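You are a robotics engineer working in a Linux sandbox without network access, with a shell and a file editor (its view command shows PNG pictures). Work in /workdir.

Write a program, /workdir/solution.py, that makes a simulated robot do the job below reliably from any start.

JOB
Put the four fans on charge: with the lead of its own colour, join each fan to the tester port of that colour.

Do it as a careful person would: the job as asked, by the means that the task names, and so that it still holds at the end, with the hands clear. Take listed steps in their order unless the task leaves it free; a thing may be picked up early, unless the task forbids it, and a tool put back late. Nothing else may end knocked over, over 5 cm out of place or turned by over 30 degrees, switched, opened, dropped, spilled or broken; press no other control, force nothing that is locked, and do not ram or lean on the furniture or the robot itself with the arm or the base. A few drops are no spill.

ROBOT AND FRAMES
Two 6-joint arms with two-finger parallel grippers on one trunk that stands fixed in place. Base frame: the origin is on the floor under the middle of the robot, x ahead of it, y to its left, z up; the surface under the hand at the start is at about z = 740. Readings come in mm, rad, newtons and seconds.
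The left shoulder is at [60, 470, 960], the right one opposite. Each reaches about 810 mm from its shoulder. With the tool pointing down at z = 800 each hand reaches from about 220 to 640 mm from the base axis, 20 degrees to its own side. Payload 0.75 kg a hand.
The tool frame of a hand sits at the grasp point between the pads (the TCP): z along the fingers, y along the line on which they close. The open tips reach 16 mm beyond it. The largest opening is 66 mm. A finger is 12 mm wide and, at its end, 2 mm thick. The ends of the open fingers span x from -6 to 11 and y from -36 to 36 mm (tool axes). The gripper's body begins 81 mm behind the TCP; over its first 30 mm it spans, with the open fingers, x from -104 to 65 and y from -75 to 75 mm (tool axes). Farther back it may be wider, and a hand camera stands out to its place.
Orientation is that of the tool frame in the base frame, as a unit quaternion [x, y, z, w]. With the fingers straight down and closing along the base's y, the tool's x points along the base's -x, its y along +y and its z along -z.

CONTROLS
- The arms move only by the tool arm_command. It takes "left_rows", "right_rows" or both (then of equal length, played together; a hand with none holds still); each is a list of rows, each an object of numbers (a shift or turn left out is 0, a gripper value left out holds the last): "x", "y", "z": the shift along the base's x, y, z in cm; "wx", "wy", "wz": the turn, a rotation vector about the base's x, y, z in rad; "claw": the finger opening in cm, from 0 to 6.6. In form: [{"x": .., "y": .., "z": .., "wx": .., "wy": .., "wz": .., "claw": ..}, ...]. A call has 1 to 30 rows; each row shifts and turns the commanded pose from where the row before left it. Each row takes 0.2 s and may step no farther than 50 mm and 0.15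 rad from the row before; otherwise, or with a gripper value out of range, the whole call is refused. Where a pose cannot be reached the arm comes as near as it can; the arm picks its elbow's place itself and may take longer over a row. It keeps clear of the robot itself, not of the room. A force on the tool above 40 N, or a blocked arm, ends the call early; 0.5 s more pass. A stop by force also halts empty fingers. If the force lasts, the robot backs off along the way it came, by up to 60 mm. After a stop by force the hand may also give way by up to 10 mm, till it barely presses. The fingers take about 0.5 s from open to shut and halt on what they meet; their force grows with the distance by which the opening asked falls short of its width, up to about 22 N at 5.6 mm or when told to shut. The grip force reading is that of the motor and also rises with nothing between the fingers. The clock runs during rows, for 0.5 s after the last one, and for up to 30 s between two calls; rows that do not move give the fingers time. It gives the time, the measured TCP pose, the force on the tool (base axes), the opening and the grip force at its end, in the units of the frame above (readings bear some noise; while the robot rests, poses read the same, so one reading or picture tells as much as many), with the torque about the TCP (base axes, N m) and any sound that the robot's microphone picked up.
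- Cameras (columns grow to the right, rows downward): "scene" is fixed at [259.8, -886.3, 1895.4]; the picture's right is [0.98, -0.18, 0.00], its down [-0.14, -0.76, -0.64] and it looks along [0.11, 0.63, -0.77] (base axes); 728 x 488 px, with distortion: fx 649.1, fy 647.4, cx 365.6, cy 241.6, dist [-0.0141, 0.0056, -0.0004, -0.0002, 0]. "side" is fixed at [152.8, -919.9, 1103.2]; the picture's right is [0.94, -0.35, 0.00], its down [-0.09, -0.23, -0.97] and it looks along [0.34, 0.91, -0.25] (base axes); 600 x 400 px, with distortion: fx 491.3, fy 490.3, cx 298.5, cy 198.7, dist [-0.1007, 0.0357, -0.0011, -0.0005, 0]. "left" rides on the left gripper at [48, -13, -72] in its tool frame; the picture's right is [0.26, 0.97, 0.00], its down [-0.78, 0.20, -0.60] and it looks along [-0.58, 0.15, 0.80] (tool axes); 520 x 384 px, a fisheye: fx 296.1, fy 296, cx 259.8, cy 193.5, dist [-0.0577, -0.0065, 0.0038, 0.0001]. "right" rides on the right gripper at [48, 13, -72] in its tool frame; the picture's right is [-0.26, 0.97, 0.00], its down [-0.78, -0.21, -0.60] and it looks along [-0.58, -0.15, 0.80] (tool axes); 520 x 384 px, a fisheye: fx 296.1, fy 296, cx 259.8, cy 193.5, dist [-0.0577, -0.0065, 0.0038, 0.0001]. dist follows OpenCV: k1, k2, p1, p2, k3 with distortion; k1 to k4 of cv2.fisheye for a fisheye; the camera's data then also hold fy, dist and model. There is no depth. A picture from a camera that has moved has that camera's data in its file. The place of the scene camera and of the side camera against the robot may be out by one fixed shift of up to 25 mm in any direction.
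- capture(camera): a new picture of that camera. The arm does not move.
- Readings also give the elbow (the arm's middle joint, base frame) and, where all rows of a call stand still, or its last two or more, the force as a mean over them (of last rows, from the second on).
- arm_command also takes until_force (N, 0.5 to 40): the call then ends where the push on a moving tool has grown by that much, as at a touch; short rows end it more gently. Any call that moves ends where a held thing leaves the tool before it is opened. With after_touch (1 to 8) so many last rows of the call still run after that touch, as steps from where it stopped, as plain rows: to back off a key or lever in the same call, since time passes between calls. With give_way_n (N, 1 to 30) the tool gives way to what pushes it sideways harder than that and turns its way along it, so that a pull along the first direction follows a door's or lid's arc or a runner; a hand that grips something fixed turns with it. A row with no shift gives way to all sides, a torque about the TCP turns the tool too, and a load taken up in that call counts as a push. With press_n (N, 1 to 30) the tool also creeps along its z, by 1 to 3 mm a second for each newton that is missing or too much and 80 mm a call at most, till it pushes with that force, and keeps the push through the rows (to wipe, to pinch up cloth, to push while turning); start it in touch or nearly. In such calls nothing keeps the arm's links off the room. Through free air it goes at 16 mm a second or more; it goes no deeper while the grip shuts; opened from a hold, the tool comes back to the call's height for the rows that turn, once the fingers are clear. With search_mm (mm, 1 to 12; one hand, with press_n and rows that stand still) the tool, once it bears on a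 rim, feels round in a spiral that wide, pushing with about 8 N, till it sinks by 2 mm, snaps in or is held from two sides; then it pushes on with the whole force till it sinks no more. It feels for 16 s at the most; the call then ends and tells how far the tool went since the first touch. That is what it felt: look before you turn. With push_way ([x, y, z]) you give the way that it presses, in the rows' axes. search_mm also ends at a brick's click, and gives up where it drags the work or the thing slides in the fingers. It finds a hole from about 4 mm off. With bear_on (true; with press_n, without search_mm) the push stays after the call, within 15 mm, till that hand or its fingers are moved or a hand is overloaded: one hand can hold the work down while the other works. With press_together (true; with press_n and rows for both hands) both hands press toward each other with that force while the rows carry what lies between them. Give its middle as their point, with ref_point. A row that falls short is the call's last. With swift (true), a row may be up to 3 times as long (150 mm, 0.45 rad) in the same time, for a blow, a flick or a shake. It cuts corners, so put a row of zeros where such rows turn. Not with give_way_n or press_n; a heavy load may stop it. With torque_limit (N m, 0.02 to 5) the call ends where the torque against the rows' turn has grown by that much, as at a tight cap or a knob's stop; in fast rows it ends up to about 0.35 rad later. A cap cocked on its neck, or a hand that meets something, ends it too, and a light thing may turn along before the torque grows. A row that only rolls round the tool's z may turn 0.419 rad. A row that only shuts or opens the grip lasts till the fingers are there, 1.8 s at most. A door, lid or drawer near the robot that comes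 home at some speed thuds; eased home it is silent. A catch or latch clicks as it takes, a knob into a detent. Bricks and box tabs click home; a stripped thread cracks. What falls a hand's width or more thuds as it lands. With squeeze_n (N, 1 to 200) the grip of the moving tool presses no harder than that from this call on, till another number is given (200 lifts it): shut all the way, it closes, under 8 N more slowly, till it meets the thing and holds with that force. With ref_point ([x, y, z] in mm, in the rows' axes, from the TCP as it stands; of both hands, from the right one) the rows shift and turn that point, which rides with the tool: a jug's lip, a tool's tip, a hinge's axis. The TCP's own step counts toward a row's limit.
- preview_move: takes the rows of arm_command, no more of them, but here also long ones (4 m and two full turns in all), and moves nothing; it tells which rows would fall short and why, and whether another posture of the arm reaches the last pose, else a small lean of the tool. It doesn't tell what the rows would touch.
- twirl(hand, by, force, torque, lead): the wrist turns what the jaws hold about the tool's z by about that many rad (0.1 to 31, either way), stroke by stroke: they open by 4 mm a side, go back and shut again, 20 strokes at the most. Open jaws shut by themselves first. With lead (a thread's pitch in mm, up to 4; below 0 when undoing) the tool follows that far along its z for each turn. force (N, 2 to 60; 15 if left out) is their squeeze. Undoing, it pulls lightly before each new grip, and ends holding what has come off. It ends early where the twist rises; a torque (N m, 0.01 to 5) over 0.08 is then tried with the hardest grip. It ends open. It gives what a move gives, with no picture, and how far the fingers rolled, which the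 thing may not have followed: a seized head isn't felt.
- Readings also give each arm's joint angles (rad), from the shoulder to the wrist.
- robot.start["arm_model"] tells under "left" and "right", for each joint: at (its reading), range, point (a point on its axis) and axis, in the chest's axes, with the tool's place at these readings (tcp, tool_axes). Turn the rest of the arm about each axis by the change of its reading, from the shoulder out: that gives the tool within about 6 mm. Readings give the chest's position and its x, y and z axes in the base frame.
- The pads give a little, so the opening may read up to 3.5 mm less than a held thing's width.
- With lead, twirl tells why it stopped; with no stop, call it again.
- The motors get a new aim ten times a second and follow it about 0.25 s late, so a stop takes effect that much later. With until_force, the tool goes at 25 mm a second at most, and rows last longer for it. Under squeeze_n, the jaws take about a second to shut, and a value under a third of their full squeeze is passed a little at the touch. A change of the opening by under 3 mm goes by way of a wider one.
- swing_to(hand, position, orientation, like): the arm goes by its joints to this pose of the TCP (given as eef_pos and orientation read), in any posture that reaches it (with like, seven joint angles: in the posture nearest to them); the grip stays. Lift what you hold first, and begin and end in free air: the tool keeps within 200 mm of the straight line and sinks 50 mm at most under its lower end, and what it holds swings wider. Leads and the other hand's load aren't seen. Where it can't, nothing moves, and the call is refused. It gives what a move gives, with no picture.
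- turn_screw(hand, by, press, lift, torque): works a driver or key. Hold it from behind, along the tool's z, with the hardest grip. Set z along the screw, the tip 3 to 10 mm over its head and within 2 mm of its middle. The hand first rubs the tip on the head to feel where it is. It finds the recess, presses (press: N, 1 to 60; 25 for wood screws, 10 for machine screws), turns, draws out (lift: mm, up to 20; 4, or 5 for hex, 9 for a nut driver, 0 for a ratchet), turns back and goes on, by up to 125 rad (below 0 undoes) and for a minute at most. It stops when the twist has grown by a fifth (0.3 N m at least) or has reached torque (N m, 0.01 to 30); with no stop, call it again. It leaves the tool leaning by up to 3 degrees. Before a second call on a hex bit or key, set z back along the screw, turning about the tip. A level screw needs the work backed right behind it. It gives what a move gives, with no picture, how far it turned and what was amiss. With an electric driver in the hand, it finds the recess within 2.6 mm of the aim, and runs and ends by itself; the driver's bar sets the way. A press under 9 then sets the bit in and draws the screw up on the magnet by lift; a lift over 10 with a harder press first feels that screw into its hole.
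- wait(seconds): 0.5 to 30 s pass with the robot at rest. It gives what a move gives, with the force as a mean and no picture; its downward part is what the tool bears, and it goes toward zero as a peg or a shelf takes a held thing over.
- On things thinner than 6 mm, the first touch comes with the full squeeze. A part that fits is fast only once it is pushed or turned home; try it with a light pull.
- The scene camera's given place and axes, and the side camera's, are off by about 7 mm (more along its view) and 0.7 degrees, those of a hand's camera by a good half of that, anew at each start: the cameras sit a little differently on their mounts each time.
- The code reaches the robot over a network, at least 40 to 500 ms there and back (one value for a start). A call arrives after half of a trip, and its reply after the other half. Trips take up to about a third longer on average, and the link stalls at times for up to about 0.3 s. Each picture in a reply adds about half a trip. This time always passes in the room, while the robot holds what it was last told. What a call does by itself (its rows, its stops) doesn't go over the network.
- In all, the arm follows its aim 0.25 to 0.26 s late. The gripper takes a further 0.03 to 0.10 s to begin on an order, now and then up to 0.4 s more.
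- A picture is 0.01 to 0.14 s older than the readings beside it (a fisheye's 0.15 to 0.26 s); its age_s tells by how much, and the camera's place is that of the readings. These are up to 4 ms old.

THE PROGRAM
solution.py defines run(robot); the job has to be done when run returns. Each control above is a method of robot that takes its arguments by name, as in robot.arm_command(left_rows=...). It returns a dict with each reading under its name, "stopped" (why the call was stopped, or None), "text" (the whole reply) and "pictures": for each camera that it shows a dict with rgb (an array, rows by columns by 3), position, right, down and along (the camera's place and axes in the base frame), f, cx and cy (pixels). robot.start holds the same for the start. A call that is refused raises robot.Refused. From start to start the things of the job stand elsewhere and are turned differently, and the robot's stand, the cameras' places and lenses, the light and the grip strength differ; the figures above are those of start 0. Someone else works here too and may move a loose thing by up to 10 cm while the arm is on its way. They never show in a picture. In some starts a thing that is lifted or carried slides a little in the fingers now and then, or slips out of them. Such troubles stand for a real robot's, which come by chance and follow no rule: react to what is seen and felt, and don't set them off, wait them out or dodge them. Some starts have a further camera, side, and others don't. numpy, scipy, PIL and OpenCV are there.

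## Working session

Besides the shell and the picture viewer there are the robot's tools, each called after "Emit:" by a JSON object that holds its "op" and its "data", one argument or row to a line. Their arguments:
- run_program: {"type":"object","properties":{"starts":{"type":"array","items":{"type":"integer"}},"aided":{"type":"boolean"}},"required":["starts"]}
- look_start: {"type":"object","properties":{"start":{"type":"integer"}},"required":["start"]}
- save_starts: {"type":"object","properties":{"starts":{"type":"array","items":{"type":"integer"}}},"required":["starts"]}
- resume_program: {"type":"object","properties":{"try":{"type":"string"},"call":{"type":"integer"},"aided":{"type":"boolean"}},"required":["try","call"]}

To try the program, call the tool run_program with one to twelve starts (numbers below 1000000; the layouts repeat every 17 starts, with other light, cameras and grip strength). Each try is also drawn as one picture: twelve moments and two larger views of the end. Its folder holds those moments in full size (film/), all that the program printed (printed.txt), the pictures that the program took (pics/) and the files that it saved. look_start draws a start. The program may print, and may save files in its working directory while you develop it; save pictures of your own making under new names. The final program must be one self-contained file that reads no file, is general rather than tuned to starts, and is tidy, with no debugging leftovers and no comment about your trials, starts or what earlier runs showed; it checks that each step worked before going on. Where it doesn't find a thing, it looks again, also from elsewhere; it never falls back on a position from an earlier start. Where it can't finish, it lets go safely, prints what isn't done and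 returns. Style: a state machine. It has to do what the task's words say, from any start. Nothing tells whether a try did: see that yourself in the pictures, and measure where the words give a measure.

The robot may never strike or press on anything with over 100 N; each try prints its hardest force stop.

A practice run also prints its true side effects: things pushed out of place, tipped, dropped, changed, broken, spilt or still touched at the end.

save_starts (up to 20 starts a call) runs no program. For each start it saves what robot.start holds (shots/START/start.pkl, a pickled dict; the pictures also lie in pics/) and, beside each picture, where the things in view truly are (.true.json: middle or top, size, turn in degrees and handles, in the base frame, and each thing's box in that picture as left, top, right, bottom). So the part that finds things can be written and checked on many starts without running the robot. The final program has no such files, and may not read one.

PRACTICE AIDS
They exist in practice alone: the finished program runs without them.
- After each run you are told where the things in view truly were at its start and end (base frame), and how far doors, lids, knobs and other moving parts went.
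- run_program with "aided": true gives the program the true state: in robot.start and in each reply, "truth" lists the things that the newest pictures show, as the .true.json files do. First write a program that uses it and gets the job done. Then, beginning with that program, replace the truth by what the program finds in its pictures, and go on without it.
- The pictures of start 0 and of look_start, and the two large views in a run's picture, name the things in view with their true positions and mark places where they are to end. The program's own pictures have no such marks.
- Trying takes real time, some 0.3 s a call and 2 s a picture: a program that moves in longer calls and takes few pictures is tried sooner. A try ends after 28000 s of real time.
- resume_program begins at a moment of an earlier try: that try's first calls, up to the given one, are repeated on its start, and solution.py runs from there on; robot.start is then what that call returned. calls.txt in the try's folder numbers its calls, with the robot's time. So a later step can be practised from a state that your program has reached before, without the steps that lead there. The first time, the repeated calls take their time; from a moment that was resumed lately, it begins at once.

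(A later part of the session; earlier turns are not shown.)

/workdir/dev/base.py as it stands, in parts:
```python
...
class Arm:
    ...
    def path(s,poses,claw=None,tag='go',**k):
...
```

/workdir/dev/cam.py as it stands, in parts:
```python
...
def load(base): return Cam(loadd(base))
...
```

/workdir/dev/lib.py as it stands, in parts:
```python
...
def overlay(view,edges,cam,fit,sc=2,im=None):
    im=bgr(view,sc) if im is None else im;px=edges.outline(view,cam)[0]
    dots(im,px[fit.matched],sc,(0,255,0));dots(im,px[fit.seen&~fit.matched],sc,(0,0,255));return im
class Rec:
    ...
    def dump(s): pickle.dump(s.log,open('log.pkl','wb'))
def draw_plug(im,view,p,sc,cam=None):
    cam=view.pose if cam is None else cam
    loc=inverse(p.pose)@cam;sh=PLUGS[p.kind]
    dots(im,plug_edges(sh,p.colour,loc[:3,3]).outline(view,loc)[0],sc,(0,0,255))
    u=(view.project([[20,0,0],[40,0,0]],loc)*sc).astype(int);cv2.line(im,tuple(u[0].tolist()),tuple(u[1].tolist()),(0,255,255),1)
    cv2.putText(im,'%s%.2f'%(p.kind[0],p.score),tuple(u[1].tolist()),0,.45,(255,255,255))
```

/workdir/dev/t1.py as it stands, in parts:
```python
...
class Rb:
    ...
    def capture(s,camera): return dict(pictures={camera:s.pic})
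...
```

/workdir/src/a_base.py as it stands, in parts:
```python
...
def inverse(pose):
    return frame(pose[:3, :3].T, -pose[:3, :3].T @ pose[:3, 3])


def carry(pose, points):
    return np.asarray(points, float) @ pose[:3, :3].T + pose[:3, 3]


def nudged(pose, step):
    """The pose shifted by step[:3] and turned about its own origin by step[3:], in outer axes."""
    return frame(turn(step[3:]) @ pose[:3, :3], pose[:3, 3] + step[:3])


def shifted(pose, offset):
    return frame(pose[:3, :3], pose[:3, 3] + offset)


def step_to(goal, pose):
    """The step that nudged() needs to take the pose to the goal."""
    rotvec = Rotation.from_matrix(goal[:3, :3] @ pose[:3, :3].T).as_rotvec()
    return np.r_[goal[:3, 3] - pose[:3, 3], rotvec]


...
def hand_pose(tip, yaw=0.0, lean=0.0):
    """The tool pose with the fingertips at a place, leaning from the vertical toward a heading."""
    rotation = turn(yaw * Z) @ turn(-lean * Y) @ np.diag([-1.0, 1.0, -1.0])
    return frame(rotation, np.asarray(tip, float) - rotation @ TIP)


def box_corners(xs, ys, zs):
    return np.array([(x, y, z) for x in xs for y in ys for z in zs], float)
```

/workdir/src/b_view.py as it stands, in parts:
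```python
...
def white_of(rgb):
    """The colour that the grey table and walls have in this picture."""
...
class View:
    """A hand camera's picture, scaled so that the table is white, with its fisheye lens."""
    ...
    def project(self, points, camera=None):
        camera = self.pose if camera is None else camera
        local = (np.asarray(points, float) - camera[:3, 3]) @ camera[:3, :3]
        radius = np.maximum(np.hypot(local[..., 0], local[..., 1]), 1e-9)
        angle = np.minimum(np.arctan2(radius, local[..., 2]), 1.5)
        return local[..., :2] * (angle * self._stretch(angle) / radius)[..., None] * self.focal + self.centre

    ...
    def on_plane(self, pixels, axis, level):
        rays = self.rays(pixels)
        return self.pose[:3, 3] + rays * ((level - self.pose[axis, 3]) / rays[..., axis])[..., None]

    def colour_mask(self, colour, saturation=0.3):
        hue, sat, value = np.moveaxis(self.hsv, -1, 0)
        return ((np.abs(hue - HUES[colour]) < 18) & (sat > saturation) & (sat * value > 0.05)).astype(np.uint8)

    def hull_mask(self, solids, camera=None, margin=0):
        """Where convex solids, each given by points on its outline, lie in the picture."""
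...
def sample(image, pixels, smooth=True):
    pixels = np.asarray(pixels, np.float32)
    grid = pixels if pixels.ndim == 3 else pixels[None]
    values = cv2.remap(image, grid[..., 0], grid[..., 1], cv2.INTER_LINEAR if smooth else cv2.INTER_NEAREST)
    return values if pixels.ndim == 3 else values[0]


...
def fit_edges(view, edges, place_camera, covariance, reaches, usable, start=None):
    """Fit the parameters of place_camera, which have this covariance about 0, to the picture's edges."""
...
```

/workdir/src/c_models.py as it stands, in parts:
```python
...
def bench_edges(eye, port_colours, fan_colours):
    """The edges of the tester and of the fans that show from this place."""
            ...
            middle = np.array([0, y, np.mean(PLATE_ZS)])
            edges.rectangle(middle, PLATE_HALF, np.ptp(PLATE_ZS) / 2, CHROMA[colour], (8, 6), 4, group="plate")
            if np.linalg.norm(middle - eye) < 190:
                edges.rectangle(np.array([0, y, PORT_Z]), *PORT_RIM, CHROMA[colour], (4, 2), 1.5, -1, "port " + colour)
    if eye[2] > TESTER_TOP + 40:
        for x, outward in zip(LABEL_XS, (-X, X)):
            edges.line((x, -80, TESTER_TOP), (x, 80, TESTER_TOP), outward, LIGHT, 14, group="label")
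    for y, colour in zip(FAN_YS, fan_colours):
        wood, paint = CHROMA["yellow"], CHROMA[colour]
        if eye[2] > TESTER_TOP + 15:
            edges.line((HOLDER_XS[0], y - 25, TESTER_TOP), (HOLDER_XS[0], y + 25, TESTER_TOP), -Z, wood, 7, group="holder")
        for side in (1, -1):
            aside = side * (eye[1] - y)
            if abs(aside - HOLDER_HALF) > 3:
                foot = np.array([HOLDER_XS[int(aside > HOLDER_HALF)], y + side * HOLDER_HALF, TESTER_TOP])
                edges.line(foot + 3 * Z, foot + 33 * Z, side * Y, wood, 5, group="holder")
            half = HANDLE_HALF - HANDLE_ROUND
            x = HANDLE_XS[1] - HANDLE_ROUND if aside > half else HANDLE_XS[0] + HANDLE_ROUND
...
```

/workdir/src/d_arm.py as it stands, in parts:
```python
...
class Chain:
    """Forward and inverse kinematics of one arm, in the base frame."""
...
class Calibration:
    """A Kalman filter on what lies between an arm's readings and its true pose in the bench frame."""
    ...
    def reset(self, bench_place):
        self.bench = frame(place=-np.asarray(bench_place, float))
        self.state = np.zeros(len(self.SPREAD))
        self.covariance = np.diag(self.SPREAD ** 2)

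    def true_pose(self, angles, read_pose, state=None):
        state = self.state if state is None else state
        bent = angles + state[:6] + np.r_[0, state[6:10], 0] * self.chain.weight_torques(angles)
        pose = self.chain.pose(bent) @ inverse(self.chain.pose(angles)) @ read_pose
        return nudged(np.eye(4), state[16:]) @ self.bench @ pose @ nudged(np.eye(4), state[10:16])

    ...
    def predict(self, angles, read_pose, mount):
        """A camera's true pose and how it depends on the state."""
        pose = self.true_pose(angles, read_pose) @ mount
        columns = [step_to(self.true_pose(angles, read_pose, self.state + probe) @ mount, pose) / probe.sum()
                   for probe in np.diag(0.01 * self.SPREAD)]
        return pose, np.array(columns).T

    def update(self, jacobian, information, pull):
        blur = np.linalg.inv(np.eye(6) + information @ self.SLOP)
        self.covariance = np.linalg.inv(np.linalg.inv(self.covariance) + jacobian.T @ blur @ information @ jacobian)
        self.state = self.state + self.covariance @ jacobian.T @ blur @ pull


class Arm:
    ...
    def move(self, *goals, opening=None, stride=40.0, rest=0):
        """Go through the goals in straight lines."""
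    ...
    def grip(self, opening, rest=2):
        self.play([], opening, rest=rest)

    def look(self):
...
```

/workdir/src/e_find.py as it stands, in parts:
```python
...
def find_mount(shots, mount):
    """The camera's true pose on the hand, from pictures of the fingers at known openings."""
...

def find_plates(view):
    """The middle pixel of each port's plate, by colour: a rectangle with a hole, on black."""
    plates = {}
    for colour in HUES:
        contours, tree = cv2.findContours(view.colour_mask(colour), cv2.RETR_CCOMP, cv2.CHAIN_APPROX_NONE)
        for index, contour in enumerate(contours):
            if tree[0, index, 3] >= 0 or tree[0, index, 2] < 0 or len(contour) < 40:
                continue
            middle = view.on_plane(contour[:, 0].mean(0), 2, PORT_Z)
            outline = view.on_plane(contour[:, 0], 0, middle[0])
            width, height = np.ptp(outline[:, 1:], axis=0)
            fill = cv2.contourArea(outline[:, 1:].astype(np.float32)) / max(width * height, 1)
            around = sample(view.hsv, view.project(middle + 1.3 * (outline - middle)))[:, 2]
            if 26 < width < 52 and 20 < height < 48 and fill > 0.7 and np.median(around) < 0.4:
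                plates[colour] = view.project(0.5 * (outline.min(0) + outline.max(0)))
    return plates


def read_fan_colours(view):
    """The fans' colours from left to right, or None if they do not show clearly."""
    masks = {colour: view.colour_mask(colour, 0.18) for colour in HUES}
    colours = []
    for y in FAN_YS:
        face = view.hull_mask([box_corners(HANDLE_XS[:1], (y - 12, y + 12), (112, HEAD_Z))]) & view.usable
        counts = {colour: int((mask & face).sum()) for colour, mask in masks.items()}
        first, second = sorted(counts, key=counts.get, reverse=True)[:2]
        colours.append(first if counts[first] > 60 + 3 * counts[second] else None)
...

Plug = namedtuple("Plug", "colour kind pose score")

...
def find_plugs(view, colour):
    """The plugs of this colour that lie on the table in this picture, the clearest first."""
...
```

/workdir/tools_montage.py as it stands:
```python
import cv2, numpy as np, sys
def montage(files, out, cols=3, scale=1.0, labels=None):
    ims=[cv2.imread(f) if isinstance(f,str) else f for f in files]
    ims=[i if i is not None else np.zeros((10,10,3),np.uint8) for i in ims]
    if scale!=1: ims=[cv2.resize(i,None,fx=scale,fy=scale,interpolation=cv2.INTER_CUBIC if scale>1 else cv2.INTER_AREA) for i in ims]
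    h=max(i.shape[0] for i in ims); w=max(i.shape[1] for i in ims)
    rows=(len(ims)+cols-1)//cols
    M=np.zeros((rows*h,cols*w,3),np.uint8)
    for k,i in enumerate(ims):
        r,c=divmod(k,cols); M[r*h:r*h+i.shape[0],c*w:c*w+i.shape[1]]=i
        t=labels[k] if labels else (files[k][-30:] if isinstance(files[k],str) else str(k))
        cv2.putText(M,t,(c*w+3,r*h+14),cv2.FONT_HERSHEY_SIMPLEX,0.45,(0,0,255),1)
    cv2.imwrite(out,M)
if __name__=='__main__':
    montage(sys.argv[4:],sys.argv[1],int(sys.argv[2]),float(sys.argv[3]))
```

View /workdir/v/m.png

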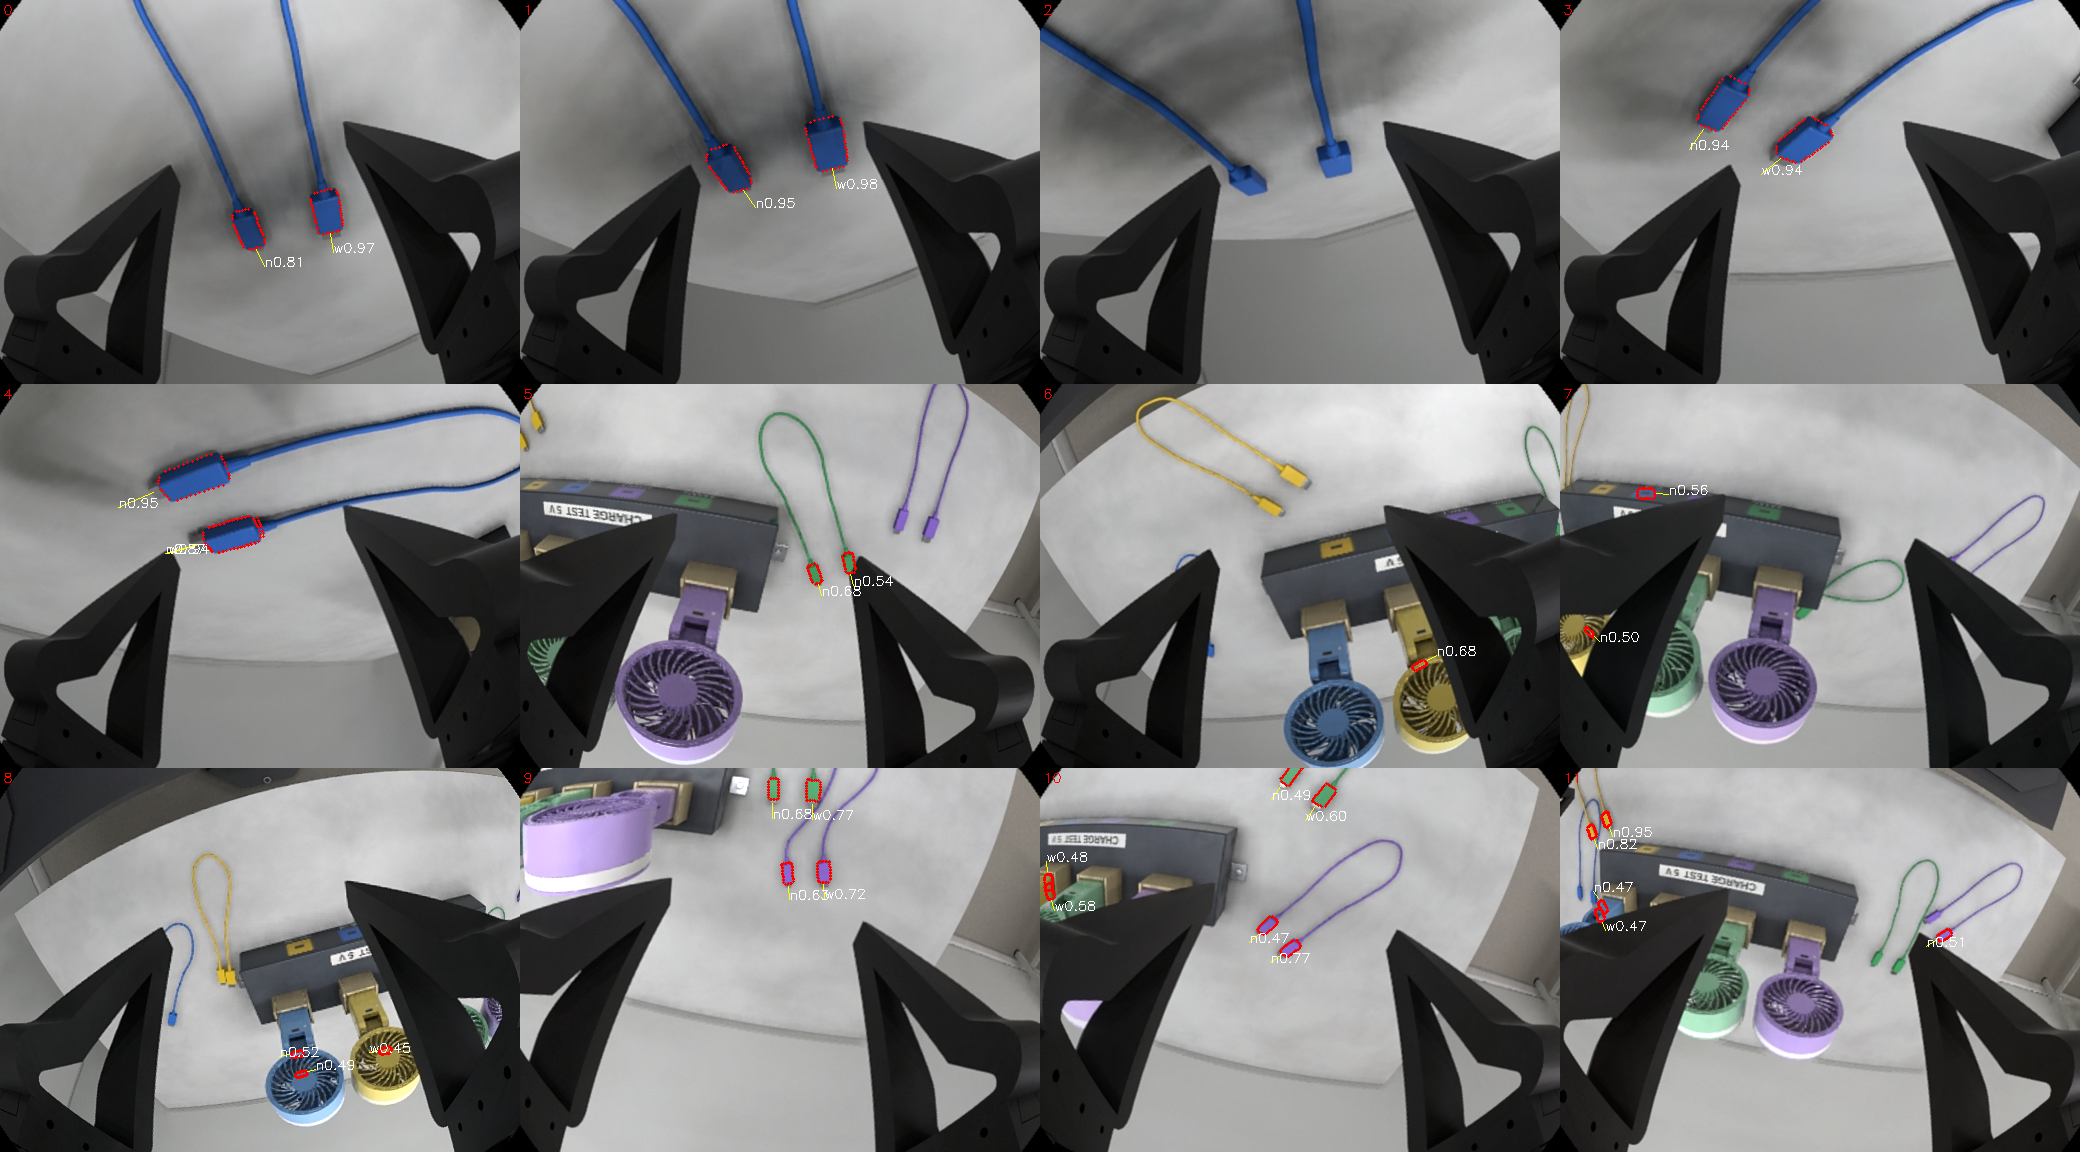

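```bash
cd /workdir && cat > src/f_skills.py <<'E'
# ---------------------------------------------------------------- the steps of the job

LEAN = np.radians(32)


class Worker:
    """What is known about the bench, and the steps that an arm can take on it."""

    def __init__(self, robot):
        self.robot = robot
        self.arms = {side: Arm(robot, side) for side in ("left", "right")}
        self.bench_place = None
        self.port_colours, self.fan_colours = None, None

    def park(self, arm, opening=None):
        home = arm.calibration.bench @ hand_pose((320, arm.sign * 400, 1000))
        arm.slop = np.eye(4)
        arm.move(home, opening=opening)

    def measure_mount(self, arm):
        shots = []
        for opening in (30, 66):
            arm.grip(opening)
            shots.append((arm.look(), arm.opening))
        mount = find_mount(shots, arm.read_mount)
        if mount is not None:
            arm.mount = mount
        return mount is not None

    def find_bench(self, arm, y):
        arm.calibration.reset(np.array([0, 0, TABLE_Z]))
        arm.slop = np.eye(4)
        arm.move(hand_pose((290, y, 190), 0, np.radians(18)), rest=1)
        view = arm.look()
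        plates = find_plates(view)
        if len(plates) < len(PORT_YS):
            return False
        places = {colour: view.on_plane(pixel, 2, PORT_Z) for colour, pixel in plates.items()}
        port_colours = sorted(places, key=lambda colour: -places[colour][1])
        points, pixels = np.outer(PORT_YS, Y) + PORT_Z * Z, np.array([plates[c] for c in port_colours])
        place = np.mean(list(places.values()), 0) * (1, 1, 0) + TABLE_Z * Z
        arm.calibration.reset(place)
        pose, jacobian = arm.calibration.predict(arm.angles, view.read_tool, arm.mount)
        root = np.linalg.cholesky(jacobian @ arm.calibration.covariance @ jacobian.T)
        result = least_squares(lambda u: np.r_[(view.project(points, nudged(pose, root @ u)) - pixels).ravel(), u], np.zeros(6))
        view.pose = nudged(pose, root @ result.x)
        fan_colours = read_fan_colours(view)
        missing = [colour for colour in HUES if colour not in fan_colours]
        if result.cost > 40 or len(missing) > 1:
            return False
        self.port_colours, self.fan_colours = port_colours, [colour or missing[0] for colour in fan_colours]
        if not self.track(arm, view, (12, 8, 4, 2, 2), root @ result.x):
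            return False
        self.bench_place = place
        return True

    def track(self, arm, view, reaches=(5, 3, 2, 2), start=None):
        """Find the camera's true pose from the edges of the bench, and learn from it."""
        calibration = arm.calibration
        pose, jacobian = calibration.predict(arm.angles, view.read_tool, arm.mount)
        covariance = jacobian @ calibration.covariance @ jacobian.T + calibration.SLOP
        edges = bench_edges(pose[:3, 3], self.port_colours, self.fan_colours)
        fit = fit_edges(view, edges, lambda step: nudged(pose, step), covariance, reaches, view.usable, start)
        view.edges, view.fit = edges, fit
        if fit.matched.sum() < max(30, 0.55 * fit.seen.sum()):
            return False
        calibration.update(jacobian, fit.information, fit.pull)
        view.pose = nudged(pose, fit.step)
        arm.slop = inverse(calibration.true_pose(arm.angles, view.read_tool)) @ view.pose @ inverse(arm.mount)
        return True
E
cat > dev/exp.py <<'E'
import sys;sys.path.insert(0,'/workdir/dev')
from lib import *
import os,time
N=[0]
def save(im,tag):
    os.makedirs('dbg',exist_ok=True);N[0]+=1;cv2.imwrite('dbg/%03d_%s.png'%(N[0],tag),im)
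def P(p):
    e=Rotation.from_matrix(p[:3,:3]).as_euler('ZYX',degrees=True);return '%s ypr%s'%(p[:3,3].round(1),e.round(1))
def scene(rb,cam='scene',tag=''):
    save(rb.capture(camera=cam)['pictures'][cam]['rgb'][...,::-1],cam+tag)
def checkpoint(W,name,**extra):
    rb=W.robot;W.robot=None
    for a in W.arms.values():a.robot=None
    pickle.dump((W.__dict__,{k:a.__dict__ for k,a in W.arms.items()},extra) and dict(w={k:v for k,v in W.__dict__.items() if k!='arms'},a={k:{n:(dict(v.__dict__,chain=None) if n=='calibration' else v) for n,v in a.__dict__.items() if n!='chain'} for k,a in W.arms.items()},ch={k:a.chain.__dict__ for k,a in W.arms.items()},x=extra),open('/workdir/dev/ck_%s.pkl'%name,'wb'))
    W.robot=rb
    for a in W.arms.values():a.robot=rb
    print('CHECKPOINT',name,'calls',len(rb.log)-1,'clock',rb.log[-1][2].get('clock'))
def restore(rb,name,cls=None):
    d=pickle.load(open('/workdir/dev/ck_%s.pkl'%name,'rb'));cls=cls or Worker;W=cls.__new__(cls);W.__dict__.update(d['w']);W.robot=rb;W.arms={}
    for k,ad in d['a'].items():
        a=Arm.__new__(Arm);a.__dict__.update(ad);a.robot=rb;a.chain=Chain.__new__(Chain);a.chain.__dict__.update(d['ch'][k])
        c=Calibration.__new__(Calibration);c.__dict__.update(ad['calibration']);c.chain=a.chain;a.calibration=c;W.arms[k]=a
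    return W,d['x']
def tracked(W,A,tag='trk',plugs=(),show=True,**k):
    v=A.look();p0=v.pose;ok=W.track(A,v,**k);st=step_to(v.pose,p0)
    print(tag,'track',ok,v.fit.matched.sum(),v.fit.seen.sum(),st[:3],np.degrees(st[3:]))
    v.im=overlay(v,v.edges,v.pose,v.fit,2);v.plugs=[]
    for c in plugs:
        for p in find_plugs(v,c): draw_plug(v.im,v,p,2);v.plugs.append(p);print('  ',p.colour,p.kind,P(p.pose),round(p.score,2))
    if show:save(v.im,tag)
    return v
E
cat > solution.py <<'E'
import sys;sys.path.insert(0,'/workdir/dev')
from exp import *
def run(robot):
  rb=Rec(robot)
  try:
    W=Worker(rb)
    for A in W.arms.values():
        A.move(shifted(A.pose,(-20,0,max(0,290-A.tip[2]))));W.park(A);print('park',A.tip,'mount',W.measure_mount(A),step_to(A.mount,A.read_mount))
    for A in W.arms.values():
        s=A.sign
        print('bench',W.find_bench(A,50+50*s),W.bench_place,W.port_colours,W.fan_colours)
        for tip,yaw,lean in (((-110,s*90,110),0,32),((-90,s*200,120),-25*s,10),((-100,s*60,150),25*s,20)):
            g=hand_pose(tip,np.radians(yaw),np.radians(lean));A.move(g,rest=1);print('miss',carry(g,TIP)-A.tip,A.droop*1000)
            tracked(W,A,'cal',HUES)
        for tip,yaw,lean in (((-60,s*320,150),0,-15),((60,s*380,150),0,-15)):
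            g=hand_pose(tip,np.radians(yaw),np.radians(lean));A.move(g,rest=1);print('miss',carry(g,TIP)-A.tip,A.droop*1000)
            v=tracked(W,A,'sur',HUES)
        print(A.calibration.state)
        W.park(A)
    checkpoint(W,'a')
  finally: rb.dump()
E
```

```text
(no output)
```

Emit:
{"op": "run_program", "data": {
  "starts": [0],
  "aided": true
}}

```text
start 0: the program crashed; ended at 18 s after 16 calls; force stops 0; side effects: none; picture: runs/005_start0/film.png
truly, at the start (base frame, mm): purple lead middle [317.0, 387.0, 742.0]; purple wide plug middle [434.0, 418.0, 744.0], turned -86.0 degrees; purple narrow plug middle [436.0, 370.0, 744.0], turned -86.0 degrees; green lead middle [428.0, 239.0, 742.0]; green wide plug middle [514.0, 325.0, 744.0], turned -56.0 degrees; green narrow plug middle [540.0, 285.0, 744.0], turned -56.0 degrees; yellow lead middle [291.0, -243.0, 742.0]; yellow wide plug middle [370.0, -151.0, 744.0], turned -52.0 degrees; yellow narrow plug middle [399.0, -190.0, 744.0], turned -52.0 degrees; blue lead middle [513.0, -358.0, 742.0]; blue wide plug middle [629.0, -392.0, 744.0], turned -118.0 degrees; blue narrow plug middle [606.0, -434.0, 744.0], turned -118.0 degrees; hand fan middle [555.0, 159.0, 898.0], turned -90.0 degrees; hand fan middle [555.0, 53.0, 898.0], turned -90.0 degrees; hand fan middle [555.0, -159.0, 898.0], turned -90.0 degrees; hand fan middle [555.0, -53.0, 898.0], turned -90.0 degrees
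truly, at the end (base frame, mm): purple lead middle [317.0, 387.0, 742.0]; purple wide plug middle [434.0, 418.0, 744.0], turned -86.0 degrees; purple narrow plug middle [436.0, 370.0, 744.0], turned -86.0 degrees; green lead middle [428.0, 239.0, 742.0]; green wide plug middle [514.0, 325.0, 744.0], turned -56.0 degrees; green narrow plug middle [540.0, 285.0, 744.0], turned -56.0 degrees; yellow lead middle [291.0, -243.0, 742.0]; yellow wide plug middle [370.0, -151.0, 744.0], turned -52.0 degrees; yellow narrow plug middle [399.0, -190.0, 744.0], turned -52.0 degrees; blue lead middle [513.0, -358.0, 742.0]; blue wide plug middle [629.0, -392.0, 744.0], turned -118.0 degrees; blue narrow plug middle [606.0, -434.0, 744.0], turned -118.0 degrees; hand fan middle [555.0, -159.0, 898.0], turned -90.0 degrees; hand fan middle [555.0, -53.0, 898.0], turned -90.0 degrees
park [322.08 397.48 269.24] mount True [ 6.92  3.12 -0.86 -0.01  0.01 -0.01]
park [ 321.74 -396.01  269.7 ] mount True [ 4.61  1.61 -5.27 -0.    0.01  0.01]
bench False None None None
miss [-1.74 -1.54  3.51] [ -4.77 -12.25   4.7   11.72 -13.9   -2.3 ]
Traceback (most recent call last):
  File "solution.py", line 14, in run
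    tracked(W,A,'cal',HUES)
    ~~~~~~~^^^^^^^^^^^^^^^^
  File "/workdir/dev/exp.py", line 25, in tracked
    v=A.look();p0=v.pose;ok=W.track(A,v,**k);st=step_to(v.pose,p0)
                            ~~~~~~~^^^^^^^^^
  File "/workdir/src/f_skills.py", line 62, in track
    edges = bench_edges(pose[:3, 3], self.port_colours, self.fan_colours)
  File "/workdir/src/c_models.py", line 44, in bench_edges
    for y, colour in zip(PORT_YS, port_colours):
                     ~~~^^^^^^^^^^^^^^^^^^^^^^^
TypeError: 'NoneType' object is not iterable
```

```bash
cd /workdir && cat > dev/t4.py <<'E'
from exp import *
LG=pickle.load(open(sys.argv[1]+'/log.pkl','rb'))
caps=[e for e in LG if e[0]=='capture']
p=caps[4][2]['pictures']['left'];v=View(p,white_of(LG[0][2]['pictures']['left']['rgb']));v.pose=shifted(v.pose,[0,0,-740])
print(find_plates(v),P(v.pose))
im=bgr(v,2);m=sum(v.colour_mask(c) for c in HUES)*255
montage([im,cv2.resize(cv2.cvtColor(m,cv2.COLOR_GRAY2BGR),None,fx=2,fy=2)],'v/m.png',2,1)
E
python3 dev/t4.py runs/005_start0; cat runs/005_start0/calls.txt | cut -c1-200
```

```text
{'green': array([243.85, 172.07]), 'purple': array([171.76, 159.22])} [222.1  84.8 254.7] ypr[104.3   4.1 126.4]
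1 1.0 s arm_command
2 2.8 s arm_command
3 4.0 s arm_command
4 4.1 s capture
5 5.4 s arm_command
6 5.5 s capture
7 6.9 s arm_command
8 9.0 s arm_command
9 10.2 s arm_command
10 10.2 s capture
11 11.9 s arm_command
12 12.0 s capture
13 14.8 s arm_command
14 14.9 s capture
15 18.0 s arm_command
16 18.1 s capture
```

View /workdir/v/m.png

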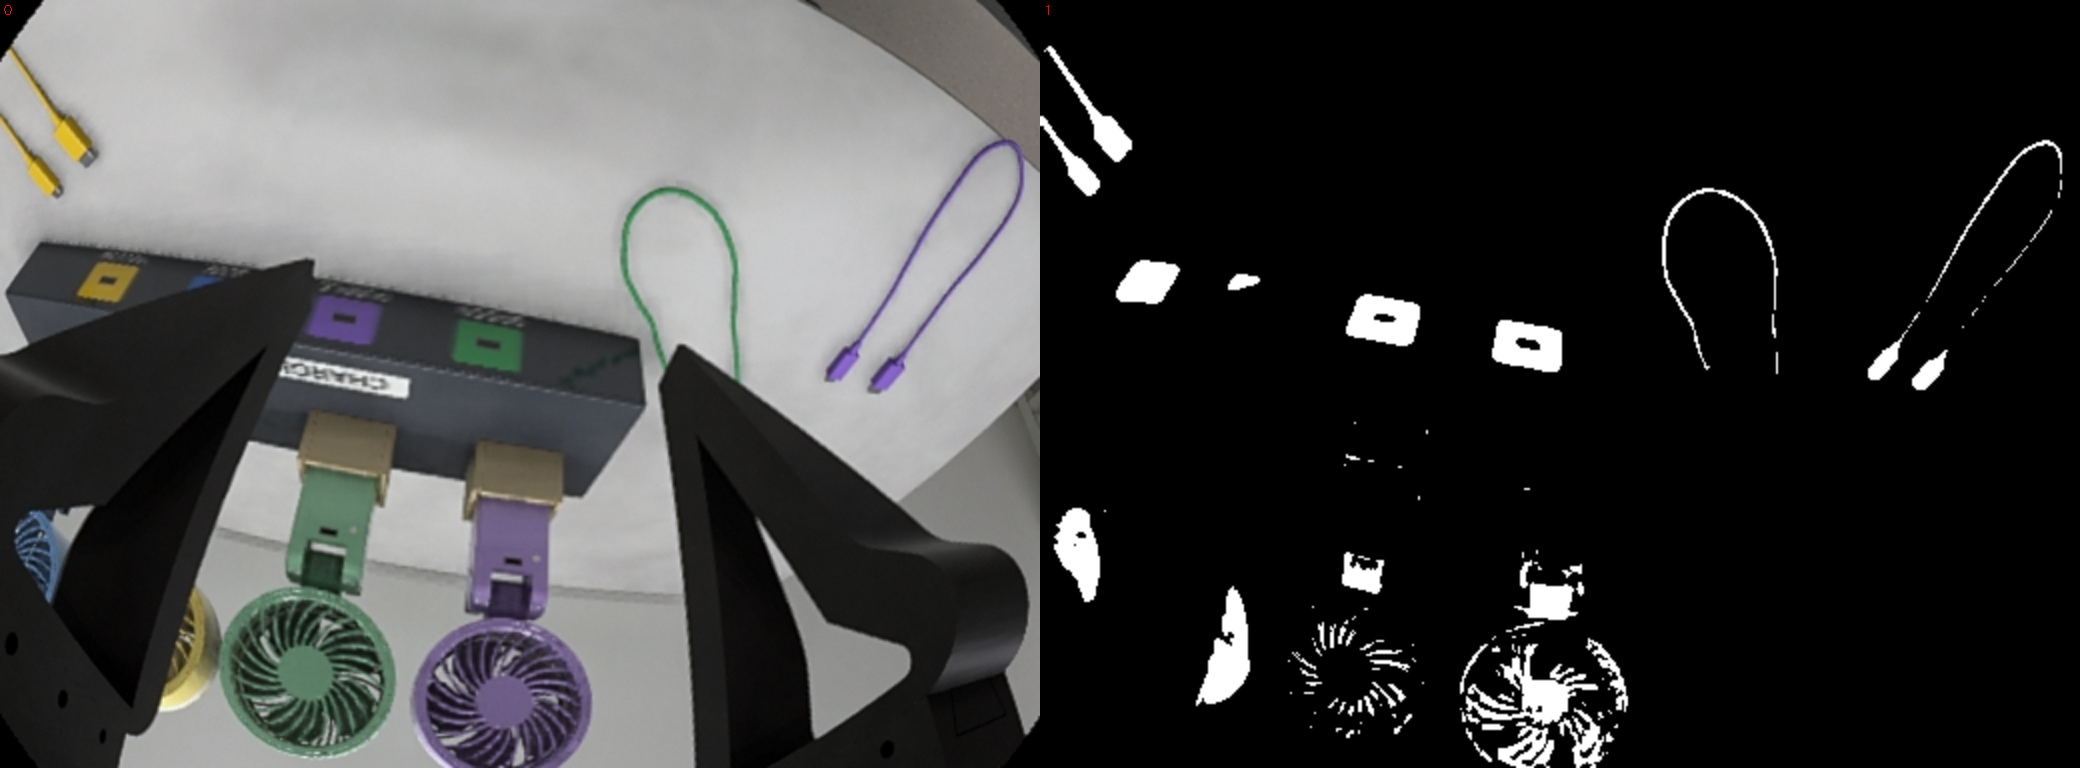

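```bash
cd /workdir && python3 - <<'E'
s=open('src/e_find.py').read()
a=s.index('def find_plates');b=s.index('Plug = namedtuple')
s=s[:a]+'''def find_plates(view):
    """The middle pixel of each port's plate that shows whole: a coloured rectangle on black."""
    plates = {}
    for colour in HUES:
        for contour in cv2.findContours(view.colour_mask(colour), cv2.RETR_EXTERNAL, cv2.CHAIN_APPROX_NONE)[0]:
            if len(contour) < 40 or not sample(view.usable, contour[:, 0], smooth=False).all():
                continue
            middle = view.on_plane(contour[:, 0].mean(0), 2, PORT_Z)
            outline = view.on_plane(contour[:, 0], 0, middle[0])
            width, height = np.ptp(outline[:, 1:], axis=0)
            fill = cv2.contourArea(outline[:, 1:].astype(np.float32)) / max(width * height, 1)
            around = sample(view.hsv, view.project(middle + 1.3 * (outline - middle)))[:, 2]
            if 26 < width < 54 and 20 < height < 48 and fill > 0.7 and np.percentile(around, 70) < 0.5:
                plates[colour] = view.project(0.5 * (outline.min(0) + outline.max(0)))
    return plates


def read_fan_colour(view, y):
    """The colour of the fan at this place, or None if it does not show clearly."""
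    face = view.hull_mask([box_corners(HANDLE_XS[:1], (y - 10, y + 10), (115, HEAD_Z + 10))])
    counts = {colour: int((view.colour_mask(colour, 0.17) & face & view.usable).sum()) for colour in HUES}
    first, second = sorted(counts, key=counts.get, reverse=True)[:2]
    return first if counts[first] > 0.3 * face.sum() + 40 + 3 * counts[second] else None


'''+s[b:]
open('src/e_find.py','w').write(s)
s=open('src/c_models.py').read()
s=s.replace('''        wood, paint = CHROMA["yellow"], CHROMA[colour]
''','''        if colour is None:
            continue
        wood, paint = CHROMA["yellow"], CHROMA[colour]
''')
open('src/c_models.py','w').write(s)
s=open('src/f_skills.py').read()
a=s.index('    def find_bench');b=s.index('    def track')
s=s[:a]+'''    def find_bench(self, arm):
        """Sweep the camera along the table until all the ports have shown, and take a first bearing."""
        arm.calibration.reset(TABLE_Z * Z)
        arm.slop = np.eye(4)
        middle = 50 if self.bench_place is None else self.bench_place[1]
        places = {}
        for aside in (20, -70, 120, -160, 220, 20):
            arm.move(hand_pose((295, middle + arm.sign * aside, 160), 0, np.radians(34)), rest=1)
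            view = arm.look()
            plates = find_plates(view)
            places.update({colour: view.on_plane(pixel, 2, PORT_Z) for colour, pixel in plates.items()})
            if len(places) == len(PORT_YS):
                self.port_colours = sorted(places, key=lambda colour: -places[colour][1])
                self.bench_place = np.mean(list(places.values()), 0) * (1, 1, 0) + TABLE_Z * Z
            if self.port_colours and len(plates) >= 2 and self.take_bearing(arm, view, plates):
                return True
        return False

    def take_bearing(self, arm, view, plates):
        points = np.array([(0, PORT_YS[self.port_colours.index(colour)], PORT_Z) for colour in plates])
        pixels = np.array(list(plates.values()))
        calibration = arm.calibration
        calibration.reset(self.bench_place)
        pose, jacobian = calibration.predict(arm.angles, view.read_tool, arm.mount)
        root = np.linalg.cholesky(jacobian @ calibration.covariance @ jacobian.T)
        result = least_squares(lambda u: np.r_[(view.project(points, nudged(pose, root @ u)) - pixels).ravel(), u],
                               np.zeros(6))
        view.pose = nudged(pose, root @ result.x)
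        if result.cost < 40:
            self.read_fans(view)
            if self.track(arm, view, (12, 8, 4, 2, 2), root @ result.x):
                return True
        calibration.reset(TABLE_Z * Z)
        return False

    def read_fans(self, view):
        self.fan_colours = [colour or read_fan_colour(view, y) for colour, y in zip(self.fan_colours, FAN_YS)]

'''+s[b:]
s=s.replace("self.port_colours, self.fan_colours = None, None","self.port_colours, self.fan_colours = None, [None] * len(FAN_YS)")
s=s.replace('''@ view.pose @ inverse(arm.mount)
''','''@ view.pose @ inverse(arm.mount)
        self.read_fans(view)
''')
open('src/f_skills.py','w').write(s)
s=open('solution.py').read()
s=s.replace("print('bench',W.find_bench(A,50+50*s),","ok=W.find_bench(A);assert ok;print('bench',")
open('solution.py','w').write(s)
E
```

```text
(no output)
```

Emit:
{"op": "run_program", "data": {
  "starts": [0],
  "aided": true
}}

```text
start 0: the program ran to its end; ended at 48 s after 38 calls; force stops 0; side effects: none; picture: runs/006_start0/film.png
truly, at the start (base frame, mm): purple lead middle [317.0, 387.0, 742.0]; purple wide plug middle [434.0, 418.0, 744.0], turned -86.0 degrees; purple narrow plug middle [436.0, 370.0, 744.0], turned -86.0 degrees; green lead middle [428.0, 239.0, 742.0]; green wide plug middle [514.0, 325.0, 744.0], turned -56.0 degrees; green narrow plug middle [540.0, 285.0, 744.0], turned -56.0 degrees; yellow lead middle [291.0, -243.0, 742.0]; yellow wide plug middle [370.0, -151.0, 744.0], turned -52.0 degrees; yellow narrow plug middle [399.0, -190.0, 744.0], turned -52.0 degrees; blue lead middle [513.0, -358.0, 742.0]; blue wide plug middle [629.0, -392.0, 744.0], turned -118.0 degrees; blue narrow plug middle [606.0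, -434.0, 744.0], turned -118.0 degrees; hand fan middle [555.0, 159.0, 898.0], turned -90.0 degrees; hand fan middle [555.0, 53.0, 898.0], turned -90.0 degrees; hand fan middle [555.0, -159.0, 898.0], turned -90.0 degrees; hand fan middle [555.0, -53.0, 898.0], turned -90.0 degrees
truly, at the end (base frame, mm): purple lead middle [317.0, 387.0, 742.0]; purple wide plug middle [434.0, 418.0, 744.0], turned -86.0 degrees; purple narrow plug middle [436.0, 370.0, 744.0], turned -86.0 degrees; green lead middle [428.0, 239.0, 742.0]; green wide plug middle [514.0, 325.0, 744.0], turned -56.0 degrees; green narrow plug middle [540.0, 285.0, 744.0], turned -56.0 degrees; yellow lead middle [291.0, -243.0, 742.0]; yellow wide plug middle [370.0, -151.0, 744.0], turned -52.0 degrees; yellow narrow plug middle [399.0, -190.0, 744.0], turned -52.0 degrees; blue lead middle [513.0, -358.0, 742.0]; blue wide plug middle [629.0, -392.0, 744.0], turned -118.0 degrees; blue narrow plug middle [606.0, -434.0, 744.0], turned -118.0 degrees; hand fan middle [555.0, -159.0, 898.0], turned -90.0 degrees; hand fan middle [555.0, 159.0, 898.0], turned -90.0 degrees; hand fan middle [555.0, -53.0, 898.0], turned -90.0 degrees
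rack False 28 28 [0. 0. 0.] [ 0.  0. -0.]
   green wide [ 55.  325.2   2.9] ypr[30.7  0.5 -1. ] 0.62
   green narrow [ 81.2 284.4   3.2] ypr[29.   0.2 -0.4] 0.44
   purple narrow [-22.4 371.3   2.8] ypr[6.7 0.1 1. ] 0.58
miss [0.36 0.36 1.31] [  3.48  -2.87 -10.12  -5.59  -0.01   5.14]
sur track False 7 7 [0. 0. 0.] [0. 0. 0.]
   green wide [ 54.6 324.5   2.3] ypr[33.3  0.2 -1.5] 0.81
   green narrow [ 81.2 283.9   2.8] ypr[33.8  0.  -0.5] 0.61
   purple narrow [-34.7 369.8   3.7] ypr[-175.6   -0.    -0. ] 0.69
   purple wide [-27.5 419.6   2.8] ypr[ 2.4 -0.   1.4] 0.68
[ -0.    -0.     0.     0.04   0.01  -0.05  -0.     0.    -0.01  -0.    -0.65  -0.25   0.04  -0.    -0.     0.    25.29 -12.66  -0.04   0.    -0.     0.  ]
bench [481.43 -18.5  740.  ] ['green', 'purple', 'blue', 'yellow'] ['purple', 'green', 'yellow', 'blue']
miss [2.06 0.7  3.56] [ -1.39  -2.16 -16.57   9.02   9.24  -2.21]
cal track True 201 204 [0.24 0.67 0.86] [ 0.06 -0.12 -0.07]
   yellow wide [ -88.8 -152.5    1. ] ypr[38.1 -0.1  1.4] 0.94
   yellow narrow [ -59.8 -190.5    2. ] ypr[37.9  0.1  1.6] 0.91
miss [ 0.97  0.11 -5.4 ] [  3.46   6.93 -16.57  -6.44   5.06   9.15]
cal track True 84 87 [ 1.19 -0.17  0.34] [-0.02 -0.43 -0.21]
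   blue narrow [ 145.7 -435.7    3.2] ypr[-30.8   0.1  -0.5] 0.72
   yellow wide [ -91.  -150.7    3.1] ypr[38.7  0.2  1. ] 0.96
   yellow narrow [ -60.7 -188.7    2.1] ypr[36.7  0.3 -1.6] 0.95
miss [-0.33  3.68  5.39] [  1.8    5.29 -26.41   2.92   9.6    0.45]
cal track True 185 186 [ 0.32 -0.1  -0.3 ] [ 0.09 -0.16  0.15]
   yellow wide [ -90.5 -152.7    2.1] ypr[37.5  0.2  1. ] 0.89
   yellow narrow [ -61.6 -190.     3.1] ypr[38.1  0.   1. ] 0.87
miss [-5.39  2.68 -0.47] [ 11.    -3.   -12.56  -1.76   2.27  11.19]
sur track True 32 32 [ 0.18  0.14 -0.11] [ 0.03 -0.2  -0.06]
   blue wide [ 167.9 -392.9    3.4] ypr[-25.1   0.1   1.2] 0.81
   blue narrow [ 144.9 -435.3    3.6] ypr[-28.8   0.   -1. ] 0.81
   yellow narrow [ -91.8 -150.8    4.9] ypr[37.8  0.1  0. ] 0.98
   yellow narrow [ -62.4 -188.1    3.1] ypr[41.4  0.1  0.7] 0.6
miss [ 2.55 -2.62  0.64] [  9.23  -1.34 -18.41  -7.75   2.97   7.27]
sur track False 11 11 [0. 0. 0.] [ 0.  0. -0.]
   blue wide [ 168.7 -394.2    3. ] ypr[-26.    0.2   1.5] 0.92
   blue narrow [ 146.1 -437.1    3.3] ypr[-28.7   0.1  -1.2] 0.91
[ -0.     0.    -0.    -0.02  -0.04   0.02   0.     0.    -0.     0.    -0.7    0.06  -0.42   0.    -0.     0.    10.51 -15.91  -0.42  -0.    -0.01   0.  ]
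CHECKPOINT a calls 38 clock 48.1
```

```bash
cd /workdir && head -22 runs/006_start0/printed.txt; python3 tools_montage.py v/m.png 3 0.66 $(ls runs/006_start0/dbg/*.png | head -9)
```

```text
park [322.08 397.48 269.24] mount True [ 6.92  3.12 -0.86 -0.01  0.01 -0.01]
park [ 322.41 -395.8   269.62] mount True [ 4.69  1.59 -5.45 -0.    0.01  0.01]
bench [481.43 -18.5  740.  ] ['green', 'purple', 'blue', 'yellow'] ['purple', 'green', None, None]
miss [-0.39 -0.78  2.02] [-2.8  -1.43 -7.38 11.61  2.66 -5.46]
cal track True 190 196 [0.32 0.43 0.64] [-0.08 -0.11  0.06]
   green narrow [ 52.4 325.6   4.6] ypr[32.6  0.1 -0.1] 0.58
   purple narrow [-23.1 372.9   3.2] ypr[ 5.6  0.4 -1.8] 0.6
miss [ 2.46 -0.75 -2.17] [ 0.92  3.21 -7.85 -0.6  -4.28  6.  ]
cal track True 95 98 [-0.19 -1.44 -0.03] [-0.35 -0.23  0.15]
   green wide [ 55.1 326.6   2.9] ypr[32.9  0.5 -1.2] 0.77
   purple wide [-25.9 420.9   3.1] ypr[ 4.7  0.1 -1.4] 0.69
   purple narrow [-22.6 372.6   2.8] ypr[ 7.   0.3 -0.4] 0.58
miss [-1.53  0.5   3.37] [-0.36 -4.59 -4.17  6.24 -6.19  3.46]
cal track True 174 176 [-0.04  0.05  0.03] [ 0.08  0.07 -0.24]
   purple narrow [-25.1 419.8   4.3] ypr[3.4 0.3 0.1] 0.48
miss [-0.33  2.34 -0.95] [ 0.56 -2.47 -6.44 -0.8  -1.95  1.65]
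sur track False 28 28 [0. 0. 0.] [ 0.  0. -0.]
   green wide [ 55.  325.2   2.9] ypr[30.7  0.5 -1. ] 0.62
   green narrow [ 81.2 284.4   3.2] ypr[29.   0.2 -0.4] 0.44
   purple narrow [-22.4 371.3   2.8] ypr[6.7 0.1 1. ] 0.58
miss [0.36 0.36 1.31] [  3.48  -2.87 -10.12  -5.59  -0.01   5.14]
sur track False 7 7 [0. 0. 0.] [0. 0. 0.]
```

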